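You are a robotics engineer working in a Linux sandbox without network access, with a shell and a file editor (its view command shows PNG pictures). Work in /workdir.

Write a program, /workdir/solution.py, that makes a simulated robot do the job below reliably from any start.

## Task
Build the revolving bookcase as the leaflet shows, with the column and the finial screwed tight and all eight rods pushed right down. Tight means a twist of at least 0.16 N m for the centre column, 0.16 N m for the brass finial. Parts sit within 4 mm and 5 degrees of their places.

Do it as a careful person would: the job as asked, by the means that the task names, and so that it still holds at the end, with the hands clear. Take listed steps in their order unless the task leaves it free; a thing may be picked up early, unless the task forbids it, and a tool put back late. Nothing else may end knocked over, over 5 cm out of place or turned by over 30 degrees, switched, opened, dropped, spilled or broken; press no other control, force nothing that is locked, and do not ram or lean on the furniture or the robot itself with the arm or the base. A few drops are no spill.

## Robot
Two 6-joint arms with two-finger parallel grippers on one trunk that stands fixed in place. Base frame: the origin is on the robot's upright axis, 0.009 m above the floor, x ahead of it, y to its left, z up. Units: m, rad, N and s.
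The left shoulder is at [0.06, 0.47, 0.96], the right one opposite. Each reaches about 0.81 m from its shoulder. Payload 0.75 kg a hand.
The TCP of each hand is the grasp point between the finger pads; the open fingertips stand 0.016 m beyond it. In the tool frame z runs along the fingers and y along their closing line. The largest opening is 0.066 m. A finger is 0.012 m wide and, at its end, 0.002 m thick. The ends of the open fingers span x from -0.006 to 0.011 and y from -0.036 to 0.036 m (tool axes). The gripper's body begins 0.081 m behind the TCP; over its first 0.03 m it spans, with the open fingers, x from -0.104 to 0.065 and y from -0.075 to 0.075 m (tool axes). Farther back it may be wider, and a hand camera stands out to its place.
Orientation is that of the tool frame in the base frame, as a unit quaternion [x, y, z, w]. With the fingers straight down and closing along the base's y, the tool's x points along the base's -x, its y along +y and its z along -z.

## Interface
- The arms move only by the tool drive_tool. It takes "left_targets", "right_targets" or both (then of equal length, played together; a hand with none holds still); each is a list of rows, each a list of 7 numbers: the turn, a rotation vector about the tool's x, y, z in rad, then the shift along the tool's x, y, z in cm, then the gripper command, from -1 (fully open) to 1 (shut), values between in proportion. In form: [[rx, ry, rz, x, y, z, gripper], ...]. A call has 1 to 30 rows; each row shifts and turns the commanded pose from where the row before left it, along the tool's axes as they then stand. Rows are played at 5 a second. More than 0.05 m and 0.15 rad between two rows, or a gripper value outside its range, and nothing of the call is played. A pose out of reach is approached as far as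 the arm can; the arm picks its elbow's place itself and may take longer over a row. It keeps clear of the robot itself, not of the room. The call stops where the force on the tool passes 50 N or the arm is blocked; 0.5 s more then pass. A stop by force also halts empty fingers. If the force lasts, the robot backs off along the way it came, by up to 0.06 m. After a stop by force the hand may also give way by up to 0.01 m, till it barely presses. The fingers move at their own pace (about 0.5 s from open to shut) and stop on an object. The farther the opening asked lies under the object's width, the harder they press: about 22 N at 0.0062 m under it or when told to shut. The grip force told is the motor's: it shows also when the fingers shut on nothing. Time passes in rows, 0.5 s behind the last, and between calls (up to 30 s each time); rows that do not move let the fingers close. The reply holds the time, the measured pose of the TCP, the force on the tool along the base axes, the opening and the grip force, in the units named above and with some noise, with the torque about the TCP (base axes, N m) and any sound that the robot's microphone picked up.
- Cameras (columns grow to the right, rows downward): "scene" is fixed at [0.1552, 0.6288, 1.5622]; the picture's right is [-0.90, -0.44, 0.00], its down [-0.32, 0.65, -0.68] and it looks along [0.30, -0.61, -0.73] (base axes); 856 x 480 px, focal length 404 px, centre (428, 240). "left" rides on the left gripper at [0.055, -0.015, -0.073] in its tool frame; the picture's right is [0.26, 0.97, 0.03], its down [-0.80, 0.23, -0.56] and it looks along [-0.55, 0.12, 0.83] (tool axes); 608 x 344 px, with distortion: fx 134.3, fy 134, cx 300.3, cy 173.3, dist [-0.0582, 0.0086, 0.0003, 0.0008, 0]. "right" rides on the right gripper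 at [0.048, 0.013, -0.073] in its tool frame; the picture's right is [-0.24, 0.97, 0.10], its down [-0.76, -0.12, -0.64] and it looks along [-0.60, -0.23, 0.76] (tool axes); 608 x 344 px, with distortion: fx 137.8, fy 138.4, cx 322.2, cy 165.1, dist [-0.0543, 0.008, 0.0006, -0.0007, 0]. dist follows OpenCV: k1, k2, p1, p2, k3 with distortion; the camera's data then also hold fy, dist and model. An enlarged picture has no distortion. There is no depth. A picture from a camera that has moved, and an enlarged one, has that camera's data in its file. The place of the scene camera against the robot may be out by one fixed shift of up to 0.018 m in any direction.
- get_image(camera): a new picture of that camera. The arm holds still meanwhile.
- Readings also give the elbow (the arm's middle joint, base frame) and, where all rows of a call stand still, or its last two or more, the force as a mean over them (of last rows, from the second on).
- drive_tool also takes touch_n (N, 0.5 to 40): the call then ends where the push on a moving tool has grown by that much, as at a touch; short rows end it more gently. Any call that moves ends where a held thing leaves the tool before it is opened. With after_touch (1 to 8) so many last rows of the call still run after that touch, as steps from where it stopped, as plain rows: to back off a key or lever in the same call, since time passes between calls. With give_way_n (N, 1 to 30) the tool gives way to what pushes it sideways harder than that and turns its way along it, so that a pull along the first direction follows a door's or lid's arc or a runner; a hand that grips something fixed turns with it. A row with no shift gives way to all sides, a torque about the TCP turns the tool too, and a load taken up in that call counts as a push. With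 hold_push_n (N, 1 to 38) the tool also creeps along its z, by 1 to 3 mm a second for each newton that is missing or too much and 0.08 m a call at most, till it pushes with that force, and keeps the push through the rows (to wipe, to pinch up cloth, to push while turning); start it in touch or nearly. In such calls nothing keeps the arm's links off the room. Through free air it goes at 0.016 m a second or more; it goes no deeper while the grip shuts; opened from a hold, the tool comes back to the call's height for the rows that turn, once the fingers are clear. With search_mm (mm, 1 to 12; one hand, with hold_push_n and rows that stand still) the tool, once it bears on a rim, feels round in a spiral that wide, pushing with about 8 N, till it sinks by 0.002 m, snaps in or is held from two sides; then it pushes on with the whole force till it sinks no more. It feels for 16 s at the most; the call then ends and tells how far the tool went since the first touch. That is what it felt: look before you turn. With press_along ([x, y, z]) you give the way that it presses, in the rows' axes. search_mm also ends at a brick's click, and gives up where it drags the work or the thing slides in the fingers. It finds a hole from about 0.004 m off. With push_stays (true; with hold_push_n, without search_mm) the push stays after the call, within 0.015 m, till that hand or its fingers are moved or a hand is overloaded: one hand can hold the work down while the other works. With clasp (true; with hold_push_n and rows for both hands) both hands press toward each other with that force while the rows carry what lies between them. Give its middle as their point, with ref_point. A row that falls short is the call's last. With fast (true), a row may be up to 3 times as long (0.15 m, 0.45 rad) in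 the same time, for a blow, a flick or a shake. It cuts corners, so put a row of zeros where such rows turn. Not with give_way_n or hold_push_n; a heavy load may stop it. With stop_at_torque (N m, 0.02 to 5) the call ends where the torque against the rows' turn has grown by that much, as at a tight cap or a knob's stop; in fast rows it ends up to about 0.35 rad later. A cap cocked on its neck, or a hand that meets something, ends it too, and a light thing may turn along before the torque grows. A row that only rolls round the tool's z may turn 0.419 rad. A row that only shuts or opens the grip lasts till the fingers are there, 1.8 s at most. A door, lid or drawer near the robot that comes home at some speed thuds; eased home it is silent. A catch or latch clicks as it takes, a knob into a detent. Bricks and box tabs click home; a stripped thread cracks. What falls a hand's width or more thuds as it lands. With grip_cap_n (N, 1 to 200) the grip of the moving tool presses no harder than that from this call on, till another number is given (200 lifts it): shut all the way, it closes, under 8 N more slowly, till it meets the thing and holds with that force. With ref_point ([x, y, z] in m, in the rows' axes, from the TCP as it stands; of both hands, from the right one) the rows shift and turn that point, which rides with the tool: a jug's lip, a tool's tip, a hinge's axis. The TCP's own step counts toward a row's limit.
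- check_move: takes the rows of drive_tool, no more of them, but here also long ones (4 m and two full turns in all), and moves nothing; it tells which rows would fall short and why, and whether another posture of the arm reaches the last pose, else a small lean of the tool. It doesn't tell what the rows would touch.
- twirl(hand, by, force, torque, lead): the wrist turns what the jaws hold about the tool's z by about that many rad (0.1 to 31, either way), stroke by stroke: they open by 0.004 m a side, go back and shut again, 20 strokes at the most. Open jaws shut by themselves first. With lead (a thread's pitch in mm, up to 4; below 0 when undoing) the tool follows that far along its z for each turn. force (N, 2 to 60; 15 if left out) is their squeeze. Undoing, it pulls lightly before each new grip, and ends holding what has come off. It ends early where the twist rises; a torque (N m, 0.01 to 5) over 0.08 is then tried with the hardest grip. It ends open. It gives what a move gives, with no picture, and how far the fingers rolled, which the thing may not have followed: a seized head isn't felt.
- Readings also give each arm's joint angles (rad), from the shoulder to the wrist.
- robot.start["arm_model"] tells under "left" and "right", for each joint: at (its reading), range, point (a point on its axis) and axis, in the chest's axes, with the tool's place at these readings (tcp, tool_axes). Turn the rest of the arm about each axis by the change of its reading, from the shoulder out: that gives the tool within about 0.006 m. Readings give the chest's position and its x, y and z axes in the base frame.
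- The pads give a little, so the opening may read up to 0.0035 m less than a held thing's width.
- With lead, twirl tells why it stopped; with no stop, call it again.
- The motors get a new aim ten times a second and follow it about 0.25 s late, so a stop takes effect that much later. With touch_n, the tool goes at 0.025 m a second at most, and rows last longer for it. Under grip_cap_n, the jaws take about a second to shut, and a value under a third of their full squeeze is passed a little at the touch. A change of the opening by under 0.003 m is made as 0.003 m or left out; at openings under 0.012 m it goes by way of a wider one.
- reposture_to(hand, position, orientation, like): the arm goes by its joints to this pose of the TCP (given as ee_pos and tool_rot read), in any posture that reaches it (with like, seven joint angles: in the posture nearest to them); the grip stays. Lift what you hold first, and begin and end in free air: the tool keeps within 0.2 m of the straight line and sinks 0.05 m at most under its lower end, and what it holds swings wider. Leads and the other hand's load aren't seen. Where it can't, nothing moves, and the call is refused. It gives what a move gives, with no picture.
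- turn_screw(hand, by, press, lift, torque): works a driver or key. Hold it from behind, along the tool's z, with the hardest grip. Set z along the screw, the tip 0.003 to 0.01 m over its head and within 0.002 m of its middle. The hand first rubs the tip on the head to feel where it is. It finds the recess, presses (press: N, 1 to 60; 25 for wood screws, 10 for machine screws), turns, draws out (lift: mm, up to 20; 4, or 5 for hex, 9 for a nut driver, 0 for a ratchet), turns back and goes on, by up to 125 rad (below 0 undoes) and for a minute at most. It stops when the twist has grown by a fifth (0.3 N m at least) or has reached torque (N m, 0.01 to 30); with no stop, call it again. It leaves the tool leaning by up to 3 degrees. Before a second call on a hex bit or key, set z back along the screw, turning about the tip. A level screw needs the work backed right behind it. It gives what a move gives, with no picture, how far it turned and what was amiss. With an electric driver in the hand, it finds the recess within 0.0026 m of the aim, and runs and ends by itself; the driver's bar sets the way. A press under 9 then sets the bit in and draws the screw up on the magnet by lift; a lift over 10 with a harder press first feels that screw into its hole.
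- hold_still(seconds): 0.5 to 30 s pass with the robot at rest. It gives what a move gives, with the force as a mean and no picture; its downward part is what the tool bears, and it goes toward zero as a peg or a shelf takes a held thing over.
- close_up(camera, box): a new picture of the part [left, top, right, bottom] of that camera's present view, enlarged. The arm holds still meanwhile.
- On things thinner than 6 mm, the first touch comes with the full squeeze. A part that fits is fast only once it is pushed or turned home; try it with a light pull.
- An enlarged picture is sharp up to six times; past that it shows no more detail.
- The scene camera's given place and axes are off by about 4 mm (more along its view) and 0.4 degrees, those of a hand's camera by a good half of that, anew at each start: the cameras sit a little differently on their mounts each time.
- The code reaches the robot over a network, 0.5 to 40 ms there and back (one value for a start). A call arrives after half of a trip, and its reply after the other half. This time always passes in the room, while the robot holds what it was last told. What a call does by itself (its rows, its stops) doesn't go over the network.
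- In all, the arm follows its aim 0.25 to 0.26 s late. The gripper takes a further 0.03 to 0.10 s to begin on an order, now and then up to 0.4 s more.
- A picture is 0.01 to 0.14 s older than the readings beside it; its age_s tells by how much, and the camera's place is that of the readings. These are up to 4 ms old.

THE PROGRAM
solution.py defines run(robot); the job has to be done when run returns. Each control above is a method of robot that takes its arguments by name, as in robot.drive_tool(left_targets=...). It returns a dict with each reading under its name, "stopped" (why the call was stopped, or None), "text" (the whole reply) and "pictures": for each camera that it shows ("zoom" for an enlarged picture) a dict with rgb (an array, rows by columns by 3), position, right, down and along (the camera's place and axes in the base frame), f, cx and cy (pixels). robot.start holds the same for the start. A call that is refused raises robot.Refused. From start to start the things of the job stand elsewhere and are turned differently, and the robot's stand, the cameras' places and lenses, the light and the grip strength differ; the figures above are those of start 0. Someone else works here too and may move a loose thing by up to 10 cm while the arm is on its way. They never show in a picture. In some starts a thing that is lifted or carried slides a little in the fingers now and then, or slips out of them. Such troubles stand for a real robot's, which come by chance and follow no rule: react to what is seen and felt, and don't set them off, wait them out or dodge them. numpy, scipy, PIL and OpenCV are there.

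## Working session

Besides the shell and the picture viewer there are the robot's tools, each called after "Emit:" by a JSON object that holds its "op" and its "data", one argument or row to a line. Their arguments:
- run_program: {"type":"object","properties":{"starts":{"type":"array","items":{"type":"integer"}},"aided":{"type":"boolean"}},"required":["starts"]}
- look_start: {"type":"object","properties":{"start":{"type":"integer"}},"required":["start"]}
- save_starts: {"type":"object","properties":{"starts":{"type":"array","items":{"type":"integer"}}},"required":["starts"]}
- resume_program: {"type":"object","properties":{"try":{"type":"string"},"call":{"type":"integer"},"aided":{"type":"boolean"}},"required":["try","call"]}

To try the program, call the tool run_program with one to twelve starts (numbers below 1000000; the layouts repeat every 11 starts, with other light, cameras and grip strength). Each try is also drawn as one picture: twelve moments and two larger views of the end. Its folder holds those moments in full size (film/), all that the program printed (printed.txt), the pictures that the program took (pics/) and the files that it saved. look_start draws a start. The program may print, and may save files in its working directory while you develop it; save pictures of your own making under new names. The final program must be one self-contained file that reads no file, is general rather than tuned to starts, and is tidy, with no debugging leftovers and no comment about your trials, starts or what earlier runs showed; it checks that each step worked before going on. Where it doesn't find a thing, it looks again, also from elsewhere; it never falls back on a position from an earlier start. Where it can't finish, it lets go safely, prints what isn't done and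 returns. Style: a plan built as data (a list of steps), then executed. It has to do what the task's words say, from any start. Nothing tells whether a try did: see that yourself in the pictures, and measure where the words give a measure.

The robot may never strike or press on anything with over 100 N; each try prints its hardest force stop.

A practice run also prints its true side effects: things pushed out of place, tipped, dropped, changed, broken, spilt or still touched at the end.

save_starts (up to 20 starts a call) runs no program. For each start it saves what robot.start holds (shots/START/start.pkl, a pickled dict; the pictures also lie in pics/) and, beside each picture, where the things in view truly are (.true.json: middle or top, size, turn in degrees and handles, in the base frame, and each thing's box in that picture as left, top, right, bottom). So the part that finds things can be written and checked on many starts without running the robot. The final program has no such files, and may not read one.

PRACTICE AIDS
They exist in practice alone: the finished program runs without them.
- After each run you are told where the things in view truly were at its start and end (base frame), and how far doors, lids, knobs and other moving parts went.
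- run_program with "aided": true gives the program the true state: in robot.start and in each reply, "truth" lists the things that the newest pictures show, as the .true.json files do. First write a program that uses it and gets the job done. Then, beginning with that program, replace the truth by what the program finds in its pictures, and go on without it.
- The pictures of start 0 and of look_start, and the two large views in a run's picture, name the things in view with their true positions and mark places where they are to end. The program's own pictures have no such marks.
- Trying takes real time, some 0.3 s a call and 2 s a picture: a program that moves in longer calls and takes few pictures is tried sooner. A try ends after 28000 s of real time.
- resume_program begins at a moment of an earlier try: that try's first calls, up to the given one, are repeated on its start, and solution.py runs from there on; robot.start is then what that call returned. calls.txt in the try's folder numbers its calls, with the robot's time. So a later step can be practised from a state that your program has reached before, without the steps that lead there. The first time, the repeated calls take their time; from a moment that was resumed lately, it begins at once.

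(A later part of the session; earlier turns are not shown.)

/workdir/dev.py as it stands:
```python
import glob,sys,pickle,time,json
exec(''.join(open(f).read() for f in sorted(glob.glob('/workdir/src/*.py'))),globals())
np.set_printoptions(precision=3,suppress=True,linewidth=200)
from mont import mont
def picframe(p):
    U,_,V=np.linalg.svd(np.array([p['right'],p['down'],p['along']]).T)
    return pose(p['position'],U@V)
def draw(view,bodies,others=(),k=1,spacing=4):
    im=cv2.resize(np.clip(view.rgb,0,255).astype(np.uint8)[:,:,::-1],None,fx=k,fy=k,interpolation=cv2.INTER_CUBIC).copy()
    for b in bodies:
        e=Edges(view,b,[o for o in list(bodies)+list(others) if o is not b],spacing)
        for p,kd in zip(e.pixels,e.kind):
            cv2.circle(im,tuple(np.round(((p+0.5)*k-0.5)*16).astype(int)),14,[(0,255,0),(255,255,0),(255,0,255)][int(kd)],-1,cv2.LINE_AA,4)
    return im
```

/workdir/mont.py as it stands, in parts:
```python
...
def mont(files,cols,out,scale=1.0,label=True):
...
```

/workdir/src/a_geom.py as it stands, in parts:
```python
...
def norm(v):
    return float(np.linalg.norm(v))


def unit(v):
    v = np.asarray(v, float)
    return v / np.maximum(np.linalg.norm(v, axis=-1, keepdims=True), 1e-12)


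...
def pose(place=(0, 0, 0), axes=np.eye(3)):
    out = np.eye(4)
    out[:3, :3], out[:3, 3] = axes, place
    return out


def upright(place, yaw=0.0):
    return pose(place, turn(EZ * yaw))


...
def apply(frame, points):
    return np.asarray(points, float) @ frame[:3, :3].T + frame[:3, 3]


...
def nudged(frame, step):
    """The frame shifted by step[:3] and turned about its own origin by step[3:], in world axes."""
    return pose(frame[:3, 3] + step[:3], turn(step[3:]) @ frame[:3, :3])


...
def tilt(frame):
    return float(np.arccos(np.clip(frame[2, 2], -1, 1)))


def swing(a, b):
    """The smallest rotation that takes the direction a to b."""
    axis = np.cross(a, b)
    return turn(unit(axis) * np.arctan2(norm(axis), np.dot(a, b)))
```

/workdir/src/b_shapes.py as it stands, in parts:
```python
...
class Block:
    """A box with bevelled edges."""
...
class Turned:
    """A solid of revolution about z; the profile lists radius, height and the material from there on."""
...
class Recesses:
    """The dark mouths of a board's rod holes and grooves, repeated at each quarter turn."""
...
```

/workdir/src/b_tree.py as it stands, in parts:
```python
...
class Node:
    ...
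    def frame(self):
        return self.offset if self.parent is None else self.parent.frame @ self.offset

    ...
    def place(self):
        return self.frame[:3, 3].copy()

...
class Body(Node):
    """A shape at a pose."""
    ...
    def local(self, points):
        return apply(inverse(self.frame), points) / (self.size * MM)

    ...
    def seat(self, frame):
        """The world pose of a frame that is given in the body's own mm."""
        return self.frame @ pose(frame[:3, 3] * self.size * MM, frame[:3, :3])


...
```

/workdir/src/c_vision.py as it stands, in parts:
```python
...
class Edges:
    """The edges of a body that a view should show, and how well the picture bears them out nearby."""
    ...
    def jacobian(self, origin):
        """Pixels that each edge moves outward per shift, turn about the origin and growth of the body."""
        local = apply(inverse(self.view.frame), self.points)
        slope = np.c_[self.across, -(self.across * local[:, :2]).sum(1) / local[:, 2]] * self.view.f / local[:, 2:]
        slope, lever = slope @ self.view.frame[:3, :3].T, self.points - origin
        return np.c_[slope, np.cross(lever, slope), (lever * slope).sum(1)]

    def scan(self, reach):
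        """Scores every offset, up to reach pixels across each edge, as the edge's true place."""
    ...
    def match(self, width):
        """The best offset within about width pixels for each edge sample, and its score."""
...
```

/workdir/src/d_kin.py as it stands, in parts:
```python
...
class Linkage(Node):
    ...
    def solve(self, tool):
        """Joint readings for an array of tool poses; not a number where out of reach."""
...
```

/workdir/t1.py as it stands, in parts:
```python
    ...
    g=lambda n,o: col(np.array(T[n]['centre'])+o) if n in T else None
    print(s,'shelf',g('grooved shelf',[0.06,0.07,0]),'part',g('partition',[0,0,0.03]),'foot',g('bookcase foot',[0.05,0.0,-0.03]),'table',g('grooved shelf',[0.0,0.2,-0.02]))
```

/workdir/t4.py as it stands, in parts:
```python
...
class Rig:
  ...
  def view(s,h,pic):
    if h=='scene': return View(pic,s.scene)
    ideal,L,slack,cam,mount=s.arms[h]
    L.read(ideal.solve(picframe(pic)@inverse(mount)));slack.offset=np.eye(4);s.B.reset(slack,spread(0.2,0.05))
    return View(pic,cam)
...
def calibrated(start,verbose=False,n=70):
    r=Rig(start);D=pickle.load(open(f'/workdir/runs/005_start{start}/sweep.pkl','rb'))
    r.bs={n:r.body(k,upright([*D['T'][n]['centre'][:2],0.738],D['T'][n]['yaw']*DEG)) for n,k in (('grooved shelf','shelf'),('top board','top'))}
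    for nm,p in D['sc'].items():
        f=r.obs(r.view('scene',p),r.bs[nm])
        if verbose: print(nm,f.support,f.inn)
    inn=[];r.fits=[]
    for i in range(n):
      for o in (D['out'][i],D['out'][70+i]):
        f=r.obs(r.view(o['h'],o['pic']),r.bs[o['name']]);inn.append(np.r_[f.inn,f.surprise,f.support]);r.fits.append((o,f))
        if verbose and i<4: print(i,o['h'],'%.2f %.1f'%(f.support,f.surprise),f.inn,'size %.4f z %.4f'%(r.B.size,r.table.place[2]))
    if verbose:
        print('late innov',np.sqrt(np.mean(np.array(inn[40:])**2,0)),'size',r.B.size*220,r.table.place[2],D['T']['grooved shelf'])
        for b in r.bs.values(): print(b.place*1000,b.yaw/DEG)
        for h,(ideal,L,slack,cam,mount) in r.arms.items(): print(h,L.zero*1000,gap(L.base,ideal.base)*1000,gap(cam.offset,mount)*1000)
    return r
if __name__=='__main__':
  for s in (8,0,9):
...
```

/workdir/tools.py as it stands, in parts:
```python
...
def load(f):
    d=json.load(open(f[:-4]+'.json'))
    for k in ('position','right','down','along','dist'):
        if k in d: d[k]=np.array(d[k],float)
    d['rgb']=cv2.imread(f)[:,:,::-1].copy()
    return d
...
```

```bash
cd /workdir; cat > t5.py <<'E'
from t4 import *
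from scipy.spatial import cKDTree
def mk(kind,p):
    g=type('P',(),p)
    if kind=='foot': return [Turned((0,0,IRON),(g.R,0,IRON),(g.R,g.h1,IRON),(g.r2,g.h2,IRON),(g.rc,g.h3,IRON),(g.rc,g.h4,IRON),(g.rs,g.h4,STEEL),(g.rs,g.h5,STEEL),(g.rt,g.h6,STEEL),(g.rt,g.h7-1,STEEL),(g.rt-1,g.h7,STEEL),(0,g.h7,STEEL))]
    if kind=='ring': return [Turned((g.rh,0,BRASS),(g.R-1,0,BRASS),(g.R,1,BRASS),(g.R,g.h-1,BRASS),(g.R-1,g.h,BRASS),(g.rh,g.h,HOLLOW),(g.rh,0,HOLLOW))]
    if kind=='finial': return [Turned((0,0,BRASS),(g.R,0,BRASS),(g.R,g.h1,BRASS),(g.r1,g.h1+0.2,BRASS),(g.r2,g.h2,BRASS),(g.r3,g.h3,BRASS),(g.r4,g.h4,BRASS),(0,g.h4,BRASS))]
    if kind=='column': return [Turned((g.rh,12,HOLLOW),(g.rh,0,RED),(g.R,0,RED),(g.R,g.h1,RED),(g.r2,g.h2,RED),(g.r3,g.h3,RED),(g.r4,g.h4,RED),(g.r5,g.h5,RED),(g.r5,g.h6,RED),(g.rs,g.h6,STEEL),(g.rs,g.h7,STEEL),(g.rt,g.h8,STEEL),(g.rt,g.h9-1,STEEL),(g.rt-1,g.h9,STEEL),(0,g.h9,STEEL))]
    if kind=='rod': return [Turned((0,0,BRASS),(g.r,0,BRASS),(g.r,g.h1,BRASS),(g.R,g.h1,BRASS),(g.R,g.h2,BRASS),(g.r3,g.h3,BRASS),(0,g.h4,BRASS))]
    if kind=='partition': return [Block([-g.a,-g.b,0],[g.a,g.b,g.h],OAK)]
    if kind in('rack','stand'): return [Block([-g.a,-g.b,0],[g.a,g.b,g.h],PINE)]
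    if kind=='shelf': return [Block([-110,-110,0],[110,110,g.t],RED,g.bev),Recesses(g.hz,g.hr,g.gz),Turned((g.R,g.t,RED),(g.R,g.h-1,RED),(g.R-1,g.h,RED),(g.rh,g.h,HOLLOW),(g.rh,g.t,HOLLOW))]
    if kind=='top': return [Block([-110,-110,0],[110,110,g.t],RED,g.bev),Recesses(g.hz,g.hr),Turned((g.R,g.t,RED),(g.R,g.h-1,RED),(g.R-1,g.h,RED),(g.rh,g.h,HOLLOW),(g.rh,g.t,HOLLOW))]
def shapefit(kind,p,items,free,widths=(12,8,6,4,3,2,2)):
    """items: (view, body, others); free: list of world twists free per body"""
    keys=list(p);bodies=list({id(b):b for v,b,o in items}.values());nf=len(free)
    def setp(p):
        if 'hx' in p:
            ROD_HOLES[:]=[apply(q,h) for q in QUARTERS for h in ([p['hx'],p['hy'],0],[p['hx'],p['hx'],0])]
        if 'gx' in p: GROOVES[:]=[q@pose([p['gx'],p['gy'],0]) for q in QUARTERS]
        for b in bodies: b.shapes=mk(kind,p)
        SHAPES[kind]=mk(kind,p)
    for w in widths:
        A=[];y=[];W=[]
        for v,b,o in items:
            setp(p);e=Edges(v,b,o,4)
            if len(e)<3: continue
            e.scan(2.5*w);off,sc=e.match(w);J=np.zeros((len(e),len(keys)+nf*len(bodies)))
            def dist():
                d=Edges(v,b,o,2)
                i=cKDTree(np.c_[d.points/MM,d.across*3]).query(np.c_[e.points/MM,e.across*3])[1]
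                return ((d.pixels[i]-e.pixels)*unit(e.across+d.across[i])).sum(1)
            d0=dist();pxmm=v.f*MM/np.linalg.norm(e.points-v.frame[:3,3],axis=1)
            for k,key in enumerate(keys):
                setp({**p,key:p[key]+0.3});J[:,k]=np.clip((dist()-d0)/0.3,-2.5*pxmm,2.5*pxmm)
            k=len(keys)+nf*bodies.index(b);J[:,k:k+nf]=e.jacobian(b.place)[:,:6]@np.array(free).T
            A.append(J);y.append(off);W.append(sc)
        A,y,W=map(np.concatenate,(A,y,W));x=np.zeros(A.shape[1])
        for it in range(5):
            ww=W/(1+((y-A@x)/(0.6*w))**2)**2;H=A.T@(A*ww[:,None]);x=np.linalg.solve(H+np.eye(len(x))*w,A.T@(ww*y))
        p={k:p[k]+x[i] for i,k in enumerate(keys)}
        for i,b in enumerate(bodies): b.offset=nudged(b.frame,x[len(keys)+nf*i:][:nf]@np.array(free))
    setp(p);print(kind,{k:round(float(v),1) for k,v in p.items()},bodies[0].place*1000,'rms %.2f'%np.sqrt(np.average((y-A@x)**2,weights=ww)))
    return p
I6=np.eye(6);XY=[I6[0]*MM,I6[1]*MM];XYA=XY+[I6[5]*0.01]
if __name__=='__main__':
  r=calibrated(8);Z=r.table.place[2];S=r.B.size
  out,log=pickle.load(open('runs/007_start8/out.pkl','rb'))
  V=[r.view(o['h'],o['pic']) for o in out]
  ims=[]
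  def go(kind,p,frames,vs,free,others=(),show=(),**k):
    SHAPES[kind]=mk(kind,p);bs=[Body(kind,F,S) for F in frames]
    p=shapefit(kind,p,[(V[i],b,[o for o in list(others)+bs if o is not b]) for i in vs for b in bs],free,**k)
    ims.extend(draw(V[i],bs+list(others),k=608/V[i].size[0]) for i in show);return bs
  go('foot',dict(R=80,h1=9,r2=55,h2=16,rc=22,h3=20,h4=25,rs=6,h5=76,h6=78,rt=4,h7=89),[pose([0.535,-0.031,Z])],[1,26,24,12,13],XY,show=[26,1])
  go('finial',dict(R=15,h1=14,r1=12.5,r2=4.5,h2=20,r3=8,h3=27,r4=2,h4=37),[pose([0.266,-0.101,Z])],[2,27,28,17,18],XY,show=[28,2])
  d=unit([0.118,-0.119,0])
  go('column',dict(rh=4.5,R=20,h1=15,r2=15.5,h2=23,r3=17,h3=60,r4=15,h4=97,r5=19,h5=103,h6=125,rs=6,h7=153,h8=155,rt=4,h9=165),[pose([0.305,0.117,Z+0.0195],swing(EZ,d))],[3,24,25,30],XYA+[I6[2]*MM],show=[24,3,25])
  rack=go('rack',dict(a=140,b=40,h=25),[upright([0.548,0.295,Z],-88*DEG)],[5,22,23,31],XYA,widths=(20,15,12,8,6,4,3,2,2))
  ps=go('partition',dict(a=60,b=4,h=161),[upright([x,y,Z+0.006],-88*DEG) for x,y in ((0.523,0.365),(0.571,0.366),(0.527,0.225),(0.575,0.226))],[5,22,23,31],XYA+[I6[4]*0.005],others=rack,show=[5,22],widths=(5,4,3,2,2))
  print([rack[0].local(b.place) for b in ps],[tilt(b.frame)/DEG for b in ps])
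  stand=go('stand',dict(a=100,b=42,h=40),[upright([0.536,-0.301,Z],-77*DEG)],[4,8,9,26],XYA,widths=(20,15,12,8,6,4,3,2,2))
  rods=go('rod',dict(r=3,h1=173,R=7,h2=184,r3=5,h3=187.5,h4=189),[stand[0].seat(pose([x,y,6])) for x in (-75,-25,25,75) for y in (-23,23)],[4,8,9,10,11],XY+[I6[3]*0.005,I6[4]*0.005],others=stand,show=[4,9,10],widths=(8,6,5,4,3,2,2))
  print([stand[0].local(b.place) for b in rods],np.array([tilt(b.frame)/DEG for b in rods]))
  mont(ims,3,'v/a.png')
  for kind,name,p in (('shelf','grooved shelf',dict(t=17,bev=1,hz=15.5,hr=4,gz=16,R=19,h=40,rh=6.4,hx=98.7,hy=57.3,gx=44.5,gy=25.5)),('top','top board',dict(t=10,bev=1,hz=8.5,hr=3.4,R=19,h=28,rh=6.4,hx=98.7,hy=57.3))):
    fs=[f for o,f in r.fits[30:] if o['name']==name and f.support>0.75][:40]
    b=r.bs[name]
    shapefit(kind,p,[(f.view,Body(kind,b.frame,S),[]) for f in fs],[I6[i]*0.0001 for i in range(3)],widths=(2,2,1.5))
E
python3 t5.py
```

```text
foot {'R': 80.7, 'h1': 9.1, 'r2': 54.7, 'h2': 14.3, 'rc': 21.9, 'h3': 20.0, 'h4': 23.4, 'rs': 5.9, 'h5': 73.9, 'h6': 74.5, 'rt': 3.5, 'h7': 86.2} [534.205 -29.204 739.391] rms 0.62
finial {'R': 14.8, 'h1': 11.4, 'r1': 11.0, 'r2': 6.0, 'h2': 15.9, 'r3': 8.4, 'h3': 22.4, 'r4': -0.9, 'h4': 33.5} [265.56  -99.747 739.391] rms 0.62
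column {'rh': 3.7, 'R': 17.8, 'h1': 15.1, 'r2': 13.7, 'h2': 21.5, 'r3': 15.6, 'h3': 59.3, 'r4': 13.6, 'h4': 98.3, 'r5': 17.6, 'h5': 104.6, 'h6': 129.3, 'rs': 5.2, 'h7': 154.3, 'h8': 156.2, 'rt': 2.4, 'h9': 167.8} [303.899 118.364 756.711] rms 0.46
rack {'a': 140.2, 'b': 41.8, 'h': 30.6} [546.892 295.121 739.391] rms 0.41
partition {'a': 60.8, 'b': 4.1, 'h': 160.0} [521.122 363.575 745.391] rms 0.40
[array([-69.224, -24.096,   6.013]), array([-70.326,  24.483,   6.013]), array([ 69.83 , -23.858,   6.013]), array([69.093, 24.656,  6.013])] [0.05508085412491973, 0.058606916766979565, 0.06781367402673341, 0.13185112313214184]
stand {'a': 100.5, 'b': 42.7, 'h': 37.7} [ 533.954 -298.813  739.391] rms 0.42
rod {'r': 2.8, 'h1': 171.1, 'R': 6.9, 'h2': 182.1, 'r3': 5.5, 'h3': 185.1, 'h4': 187.3} [ 495.166 -230.692  745.378] rms 0.34
[array([-75.087, -23.084,   6.   ]), array([-75.113,  22.956,   6.   ]), array([-25.074, -22.938,   6.   ]), array([-24.866,  22.712,   6.   ]), array([ 25.172, -23.138,   6.   ]), array([25.131, 22.902,  6.   ]), array([ 75.347, -23.032,   6.   ]), array([75.306, 23.023,  6.   ])] [1.043 1.067 1.08  1.061 1.072 1.1   1.034 1.061]
shelf {'t': 16.5, 'bev': 0.6, 'hz': 17.3, 'hr': 4.5, 'gz': 16.3, 'R': 18.9, 'h': 39.5, 'rh': 6.1, 'hx': 98.3, 'hy': 57.1, 'gx': 44.6, 'gy': 25.7} [344.225 266.869 739.419] rms 0.25
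top {'t': 9.9, 'bev': 0.6, 'hz': 9.5, 'hr': 3.3, 'R': 18.6, 'h': 26.8, 'rh': 5.7, 'hx': 98.3, 'hy': 57.1} [ 326.171 -318.835  739.38 ] rms 0.22
```

View /workdir/v/a.png

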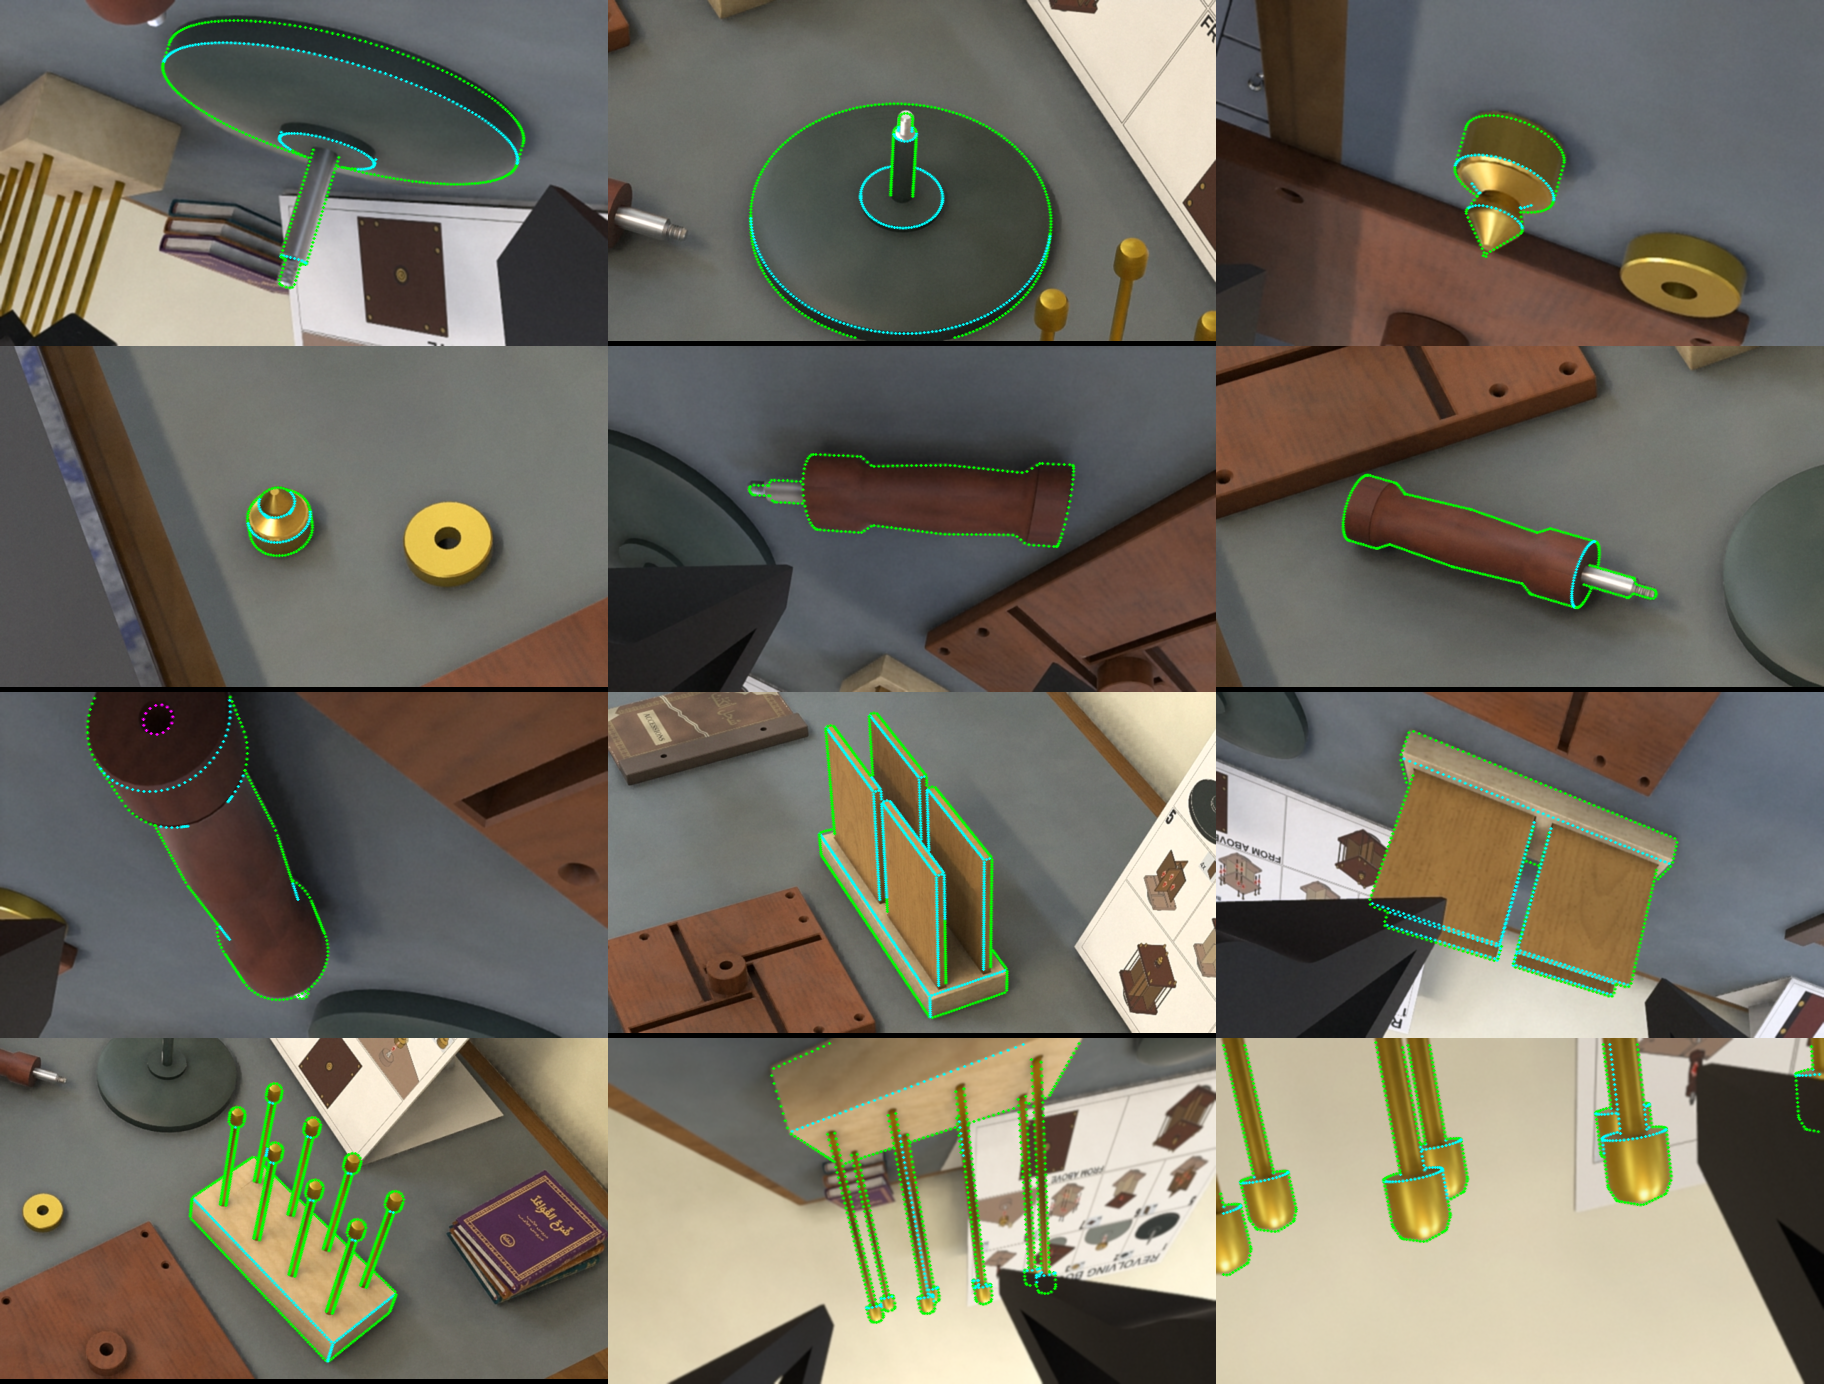

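```bash
cd /workdir && ls -la . src exp runs && wc -l src/*.py
```

```text
.:
total 88
drwxr-xr-x  9 agent agent 4096 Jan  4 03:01 .
drwxr-xr-x 22 root  root  4096 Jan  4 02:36 ..
-rw-r--r--  1 agent agent  798 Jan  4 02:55 dev.py
drwxr-xr-x  2 agent agent 4096 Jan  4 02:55 exp
-rw-r--r--  1 agent agent  765 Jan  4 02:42 mont.py
drwxr-xr-x  2 agent agent 4096 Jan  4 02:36 pics
drwxr-xr-x 10 agent agent 4096 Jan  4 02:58 runs
drwxr-xr-x 22 agent agent 4096 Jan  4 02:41 shots
-rw-r--r--  1 agent agent  539 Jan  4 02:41 show_truth.py
-rw-r--r--  1 agent agent 6949 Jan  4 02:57 solution.py
drwxr-xr-x  2 agent agent 4096 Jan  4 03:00 src
drwxr-xr-x  3 agent agent 4096 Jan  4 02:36 start0
-rw-r--r--  1 agent agent 1147 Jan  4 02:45 t1.py
-rw-r--r--  1 agent agent 2328 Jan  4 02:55 t2.py
-rw-r--r--  1 agent agent 2932 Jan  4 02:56 t3.py
-rw-r--r--  1 agent agent 2660 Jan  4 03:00 t4.py
-rw-r--r--  1 agent agent 5881 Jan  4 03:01 t5.py
-rw-r--r--  1 agent agent 1121 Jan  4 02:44 tools.py
drwxr-xr-x  2 agent agent 4096 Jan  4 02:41 v

exp:
total 472
drwxr-xr-x 2 agent agent   4096 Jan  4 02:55 .
drwxr-xr-x 9 agent agent   4096 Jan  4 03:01 ..
-rw-r--r-- 1 agent agent   1235 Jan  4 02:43 base0.py
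-rw-r--r-- 1 agent agent   4106 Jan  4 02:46 base1.py
-rw-r--r-- 1 agent agent   5766 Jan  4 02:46 sweep.py
-rw-r--r-- 1 agent agent 148727 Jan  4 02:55 sweep0.pkl
-rw-r--r-- 1 agent agent 148727 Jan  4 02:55 sweep8.pkl
-rw-r--r-- 1 agent agent 148727 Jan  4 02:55 sweep9.pkl

runs:
total 40
drwxr-xr-x 10 agent agent 4096 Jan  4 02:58 .
drwxr-xr-x  9 agent agent 4096 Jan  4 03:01 ..
drwxr-xr-x  4 agent agent 4096 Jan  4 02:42 002_start8
drwxr-xr-x  4 agent agent 4096 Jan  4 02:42 003_start8
drwxr-xr-x  4 agent agent 4096 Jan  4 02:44 004_start8
drwxr-xr-x  4 agent agent 4096 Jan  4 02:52 005_start0
drwxr-xr-x  4 agent agent 4096 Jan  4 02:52 005_start8
drwxr-xr-x  4 agent agent 4096 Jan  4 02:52 005_start9
drwxr-xr-x  4 agent agent 4096 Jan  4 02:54 006_start8
drwxr-xr-x  4 agent agent 4096 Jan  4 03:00 007_start8

src:
total 44
drwxr-xr-x 2 agent agent  4096 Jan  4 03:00 .
drwxr-xr-x 9 agent agent  4096 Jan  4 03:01 ..
-rw-r--r-- 1 agent agent  1988 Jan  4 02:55 a_geom.py
-rw-r--r-- 1 agent agent  7672 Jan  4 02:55 b_shapes.py
-rw-r--r-- 1 agent agent  6164 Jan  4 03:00 b_tree.py
-rw-r--r-- 1 agent agent 11954 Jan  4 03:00 c_vision.py
-rw-r--r-- 1 agent agent  3768 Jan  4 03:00 d_kin.py
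   85 src/a_geom.py
  149 src/b_shapes.py
  155 src/b_tree.py
  230 src/c_vision.py
   78 src/d_kin.py
  697 total
```

```bash
cd /workdir && cat src/a_geom.py src/b_shapes.py src/b_tree.py
```

```text
"""Builds the revolving bookcase with two soft arms, guided by fitting part models to pictures."""
import cv2
import numpy as np
from scipy.spatial.transform import Rotation

MM = 0.001
DEG = np.pi / 180
EX, EY, EZ = np.eye(3)


# ---------------------------------------------------------------- geometry

def norm(v):
    return float(np.linalg.norm(v))


def unit(v):
    v = np.asarray(v, float)
    return v / np.maximum(np.linalg.norm(v, axis=-1, keepdims=True), 1e-12)


def turn(vector):
    return cv2.Rodrigues(np.asarray(vector, float))[0]


def turn_of(matrix):
    return Rotation.from_matrix(matrix).as_rotvec()


def pose(place=(0, 0, 0), axes=np.eye(3)):
    out = np.eye(4)
    out[:3, :3], out[:3, 3] = axes, place
    return out


def upright(place, yaw=0.0):
    return pose(place, turn(EZ * yaw))


def inverse(frame):
    return pose(-frame[:3, :3].T @ frame[:3, 3], frame[:3, :3].T)


def apply(frame, points):
    return np.asarray(points, float) @ frame[:3, :3].T + frame[:3, 3]


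def shifted(frame, shift):
    return pose(frame[:3, 3] + shift, frame[:3, :3])


def nudged(frame, step):
    """The frame shifted by step[:3] and turned about its own origin by step[3:], in world axes."""
    return pose(frame[:3, 3] + step[:3], turn(step[3:]) @ frame[:3, :3])


def gap(goal, frame):
    """The step that nudges the frame onto the goal."""
    return np.r_[goal[:3, 3] - frame[:3, 3], turn_of(goal[:3, :3] @ frame[:3, :3].T)]


def bearing(v):
    return float(np.arctan2(v[1], v[0]))


def heading(angle):
    return np.array([np.cos(angle), np.sin(angle), 0.0])


def wrap(angle, period=2 * np.pi):
    return (angle + period / 2) % period - period / 2


def level(v):
    return np.array([v[0], v[1], 0.0])


def tilt(frame):
    return float(np.arccos(np.clip(frame[2, 2], -1, 1)))


def swing(a, b):
    """The smallest rotation that takes the direction a to b."""
    axis = np.cross(a, b)
    return turn(unit(axis) * np.arctan2(norm(axis), np.dot(a, b)))


# ---------------------------------------------------------------- shapes (in mm, at nominal size)

RED, OAK, BRASS, IRON, STEEL, PINE, HOLLOW, HAND = range(8)
OUTLINE, CREASE, RIM = range(3)


def edge_rows(points, tangents, outward, kind, material):
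    """Edge samples as rows: point, tangent, outward direction, kind of edge, material."""
    rows = np.empty((len(points), 11))
    rows[:, :3], rows[:, 3:6], rows[:, 6:9], rows[:, 9], rows[:, 10] = points, tangents, outward, kind, material
    return rows


def line_rows(a, b, outward, kind, material, spacing):
    count = int(np.clip(round(norm(b - a) / spacing), 0, 160))
    share = (np.arange(count) + 0.5) / max(count, 1)
    return edge_rows(a + share[:, None] * (b - a), unit(b - a), outward, kind, material)


class Block:
    """A box with bevelled edges."""

    def __init__(self, low, high, material, bevel=1.0):
        self.low, self.high = np.array(low, float), np.array(high, float)
        self.material, self.bevel = material, bevel

    def corners(self):
        return np.array([np.where([i & 1, i & 2, i & 4], self.high, self.low) for i in range(8)])

    def edges(self, eye, spacing):
        middle, half = (self.low + self.high) / 2, (self.high - self.low) / 2 - self.bevel
        rows = []
        for k in range(3):
            along, first, second = np.roll(np.eye(3), -k, axis=0)
            for a, b in ((first, second), (first, -second), (-first, second), (-first, -second)):
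                core = middle + (a + b) * half
                faces = int((eye - core) @ a > self.bevel) + int((eye - core) @ b > self.bevel)
                if faces:
                    outward = unit(np.cross(along, eye - core))
                    outward *= np.sign(outward @ (a + b)) or 1
                    centre = core + self.bevel * (outward if faces == 1 else unit(a + b))
                    rows.append(line_rows(centre - along * half, centre + along * half, outward,
                                          OUTLINE if faces == 1 else CREASE, self.material, spacing))
        return rows

    def hit(self, eye, rays):
        rays = np.where(np.abs(rays) < 1e-12, 1e-12, rays)
        a, b = (self.low - eye) / rays, (self.high - eye) / rays
        near, far = np.minimum(a, b).max(1), np.maximum(a, b).min(1)
        return np.where((near < far) & (near > 0), near, np.inf), np.full(len(rays), self.material)


class Turned:
    """A solid of revolution about z; the profile lists radius, height and the material from there on."""

    def __init__(self, *profile):
        self.r, self.z, self.material = np.array(profile, float).T
        self.normal = unit(np.c_[np.diff(self.z), -np.diff(self.r)])

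    def corners(self):
        ring = np.array([heading(a) for a in np.arange(8) * np.pi / 4])
        return np.concatenate([r * ring + z * EZ for r, z in zip(self.r, self.z)])

    def edges(self, eye, spacing):
        away, facing = max(norm(eye[:2]), 1e-6), bearing(eye)
        rows = []
        for i, (out, up) in enumerate(self.normal):
            if out > 0.05 and self.material[i] != HOLLOW:
                limit = (self.r[i] - up / out * (eye[2] - self.z[i])) / away
                for side in (1, -1) if abs(limit) < 1 else ():
                    radial = heading(facing + side * np.arccos(limit))
                    a, b = (self.r[j] * radial + self.z[j] * EZ for j in (i, i + 1))
                    rows.append(line_rows(a, b, out * radial + up * EZ, OUTLINE, self.material[i], spacing))
            if i and self.r[i] > 0 and self.normal[i - 1, 0] * up - self.normal[i - 1, 1] * out > 0:
                rows.append(self.ridge(i, eye, spacing))
        return rows

    def ridge(self, i, eye, spacing):
        count = int(np.clip(2 * np.pi * self.r[i] / spacing, 8, 240))
        angle = np.arange(count) * 2 * np.pi / count
        radial = np.c_[np.cos(angle), np.sin(angle), np.zeros(count)]
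        points = self.r[i] * radial + self.z[i] * EZ
        before, after = (out * radial + up * EZ for out, up in self.normal[i - 1:i + 1])
        first, second = (((eye - points) * n).sum(1) > 0 for n in (before, after))
        tangents = np.cross(EZ, radial)
        if self.material[i] == HOLLOW:
            return edge_rows(points, tangents, -radial, RIM, self.material[i - 1])[first]
        if self.material[i - 1] == HOLLOW:
            return edge_rows(points, tangents, -radial, RIM, self.material[i])[second]
        rows = edge_rows(points, tangents, before + after, np.where(first & second, CREASE, OUTLINE),
                         np.where(first, self.material[i - 1], self.material[i]))
        return rows[first | second if self.normal[i - 1] @ self.normal[i] < 0.5 else first ^ second]

    def hit(self, eye, rays):
        out, up = self.normal.T
        r0, r1, z0, z1 = self.r[:-1], self.r[1:], self.z[:-1], self.z[1:]
        rise = np.where(np.abs(rays[:, 2:]) < 1e-12, 1e-12, rays[:, 2:])
        aa, ab, bb = (rays[:, :2] ** 2).sum(1)[:, None], (rays[:, :2] @ eye[:2])[:, None], eye[:2] @ eye[:2]
        flat = np.abs(out) < 0.02
        slope = -up / np.where(flat, 1, out)
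        base = r0 + slope * (eye[2] - z0)
        a, b, c = aa - (slope * rise) ** 2, ab - base * slope * rise, bb - base ** 2
        with np.errstate(invalid="ignore", divide="ignore"):
            reach = np.where(flat, (z0 - eye[2]) / rise, (-b - np.sign(out) * np.sqrt(b * b - a * c)) / a)
            height, radius = eye[2] + reach * rise, np.sqrt(aa * reach ** 2 + 2 * ab * reach + bb)
            inside = np.where(flat, (radius - r0) * (radius - r1), (height - z0) * (height - z1)) <= 0
            reach = np.where(inside & (reach > 0), reach, np.inf)
        return reach.min(1), self.material[reach.argmin(1)]


class Recesses:
    """The dark mouths of a board's rod holes and grooves, repeated at each quarter turn."""

    def __init__(self, hole_height, hole_radius, groove_height=None):
        self.hole_height, self.hole_radius, self.groove_height = hole_height, hole_radius, groove_height

    def corners(self):
        return np.zeros((0, 3))

    def edges(self, eye, spacing):
        if eye[2] < self.hole_height + 0.3 * norm(eye[:2]):
            return []
        count = int(np.clip(12 * self.hole_radius / spacing, 6, 20))
        radial = np.array([heading(a) for a in np.arange(count) * 2 * np.pi / count])
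        rows = [edge_rows(hole + self.hole_height * EZ + self.hole_radius * radial, np.cross(EZ, radial), -radial, RIM, RED)
                for hole in ROD_HOLES]
        for groove in GROOVES if self.groove_height else ():
            for side in (1, -1):
                for a, b, inward in (([-59, 4.4, 0], [59, 4.4, 0], -EY), ([60.5, -3, 0], [60.5, 3, 0], -EX)):
                    a, b = apply(groove, side * np.array([a, b])) + self.groove_height * EZ
                    rows.append(line_rows(a, b, groove[:3, :3] @ inward * side, RIM, RED, 1.5 * spacing))
        return rows

    def hit(self, eye, rays):
        return np.full(len(rays), np.inf), np.zeros(len(rays))


QUARTERS = [upright((0, 0, 0), k * np.pi / 2) for k in range(4)]
ROD_HOLES = np.array([apply(quarter, hole) for quarter in QUARTERS for hole in ([98.7, 57.3, 0], [98.7, 98.7, 0])])
GROOVES = [quarter @ pose([44.5, 25.5, 0]) for quarter in QUARTERS]

SHAPES = {
    "shelf": [Block([-110, -110, 0], [110, 110, 17], RED), Recesses(15.5, 4.0, 16),
              Turned((19, 17, RED), (19, 39, RED), (18, 40, RED), (6.4, 40, HOLLOW), (6.4, 17, HOLLOW))],
    "top": [Block([-110, -110, 0], [110, 110, 10], RED), Recesses(8.5, 3.4),
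            Turned((19, 10, RED), (19, 27, RED), (18, 28, RED), (6.4, 28, HOLLOW), (6.4, 10, HOLLOW))],
}


# ---------------------------------------------------------------- poses and the doubt about them

def twists(frame, point):
    """How a point shifts and turns, in world axes, per shift and turn of the frame along its own axes."""
    axes = frame[:3, :3]
    return np.block([[axes, np.cross(axes.T, point - frame[:3, 3]).T], [np.zeros((3, 3)), axes]])


def spread(shift, angle):
    """Standard deviations of a pose, from mm and degrees."""
    return np.r_[np.broadcast_to(shift, 3) * MM, np.broadcast_to(angle, 3) * DEG]


class Node:
    """A frame that rides on a parent."""

    def __init__(self, offset, parent=None):
        self.offset, self.parent, self.slot = offset, parent, None

    @property
    def frame(self):
        return self.offset if self.parent is None else self.parent.frame @ self.offset

    @property
    def place(self):
        return self.frame[:3, 3].copy()

    @property
    def axis(self):
        return self.frame[:3, 2].copy()

    @property
    def yaw(self):
        return bearing(self.frame[:3, 0])

    def motions(self, point):
        return twists(self.frame, point)

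    def correct(self, step):
        self.offset = self.offset @ pose(step[:3], turn(step[3:]))


class Body(Node):
    """A shape at a pose."""

    def __init__(self, kind, frame, size=1.0, parent=None):
        super().__init__(frame, parent)
        self.kind, self.size, self.shapes = kind, size, SHAPES[kind]

    def at(self, points):
        return apply(self.frame, np.asarray(points, float) * self.size * MM)

    def local(self, points):
        return apply(inverse(self.frame), points) / (self.size * MM)

    def corners(self):
        return self.at(np.concatenate([shape.corners() for shape in self.shapes]))

    def seat(self, frame):
        """The world pose of a frame that is given in the body's own mm."""
        return self.frame @ pose(frame[:3, 3] * self.size * MM, frame[:3, :3])


class Belief:
    """One Kalman filter over the kit's size, the arms' and cameras' calibration and the poses of all parts."""

    def __init__(self):
        self.size, self.nodes = 1.0, []
        self.covariance = np.array([[0.04 ** 2]])

    def add(self, node, deviations):
        count = len(self.covariance)
        node.slot = slice(count, count + len(deviations))
        self.covariance = np.pad(self.covariance, (0, len(deviations)))
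        self.nodes.append(node)
        self.reset(node, deviations)
        return node

    def reset(self, node, deviations):
        self.covariance[node.slot, :] = self.covariance[:, node.slot] = 0
        self.covariance[node.slot, node.slot] = np.diag(np.square(deviations))

    def jacobian(self, node, point):
        out = np.zeros((6, len(self.covariance)))
        while node is not None:
            if node.slot is not None:
                out[:, node.slot] = node.motions(point)
            node = node.parent
        return out

    def loosen(self, node, deviations, about=None):
        """Adds doubt along and about the axes of the given frame."""
        about = node.frame if about is None else about
        root = np.linalg.solve(node.motions(node.place), twists(about, node.place)) * deviations
        self.covariance[node.slot, node.slot] += root @ root.T

    def put(self, node, parent, frame, deviations, about=None):
        """Starts afresh on a node's pose."""
        node.parent, node.offset = parent, inverse(parent.frame) @ frame
        if node.slot is None:
            self.add(node, np.zeros(6))
        self.reset(node, np.zeros(6))
        self.loosen(node, deviations, about)

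    def attach(self, node, parent):
        """Lets a node ride on another parent, keeping all that is known of its pose."""
        frame, point = node.frame, node.place
        change = np.eye(len(self.covariance))
        change[node.slot] = np.linalg.solve(node.motions(point), self.jacobian(node, point) - self.jacobian(parent, point))
        self.covariance = change @ self.covariance @ change.T
        node.parent, node.offset = parent, inverse(parent.frame) @ frame

    def relation(self, node, other, point):
        """Jacobian and covariance of a node's shift at a point, its turn and its growth, against another node."""
        rows = np.vstack([self.jacobian(node, point) - self.jacobian(other, point), np.eye(1, len(self.covariance))])
        return rows, rows @ self.covariance @ rows.T

    def doubt(self, node, other, point):
        return np.sqrt(np.abs(np.diag(self.relation(node, other, point)[1])[:6]))

    def sighting(self, body, camera):
        """As relation, with the error that any one picture of the body has."""
        rows, covariance = self.relation(body, camera, body.place)
        corners = body.corners()
        middle, length = corners.mean(0), np.ptp(corners, axis=0).max()
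        error = 0.15 * MM + 0.2 * MM * norm(middle - camera.place)
        root = np.eye(7)
        root[:6, :6] = twists(pose(middle), body.place)
        root[:3, 6] = body.place - middle
        root = root * np.r_[[error] * 3, [2 * error / length] * 3, 2.5 * error / length]
        return rows, covariance + root @ root.T

    def absorb(self, fit):
        """Takes a fit into account."""
        body, camera = fit.body, fit.view.camera
        seen, done = inverse(fit.view.frame) @ fit.found.frame, 0
        for _ in range(3):
            rows, covariance = self.sighting(body, camera)
            error = np.r_[gap(camera.frame @ seen, body.frame), fit.found.size / body.size - 1]
            gain = self.covariance @ rows.T @ np.linalg.inv(np.eye(7) + fit.information @ covariance)
            step = gain @ (fit.gradient + fit.information @ (error + (rows * done).sum(1)))
            self.correct(step - done)
            done = step
        self.covariance -= gain @ fit.information @ rows @ self.covariance
        self.covariance = (self.covariance + self.covariance.T) / 2
        fit.view.frame = camera.frame

    def correct(self, step):
        self.size *= 1 + step[0]
        for node in self.nodes:
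            node.correct(step[node.slot])
            if isinstance(node, Body):
                node.size = self.size
```

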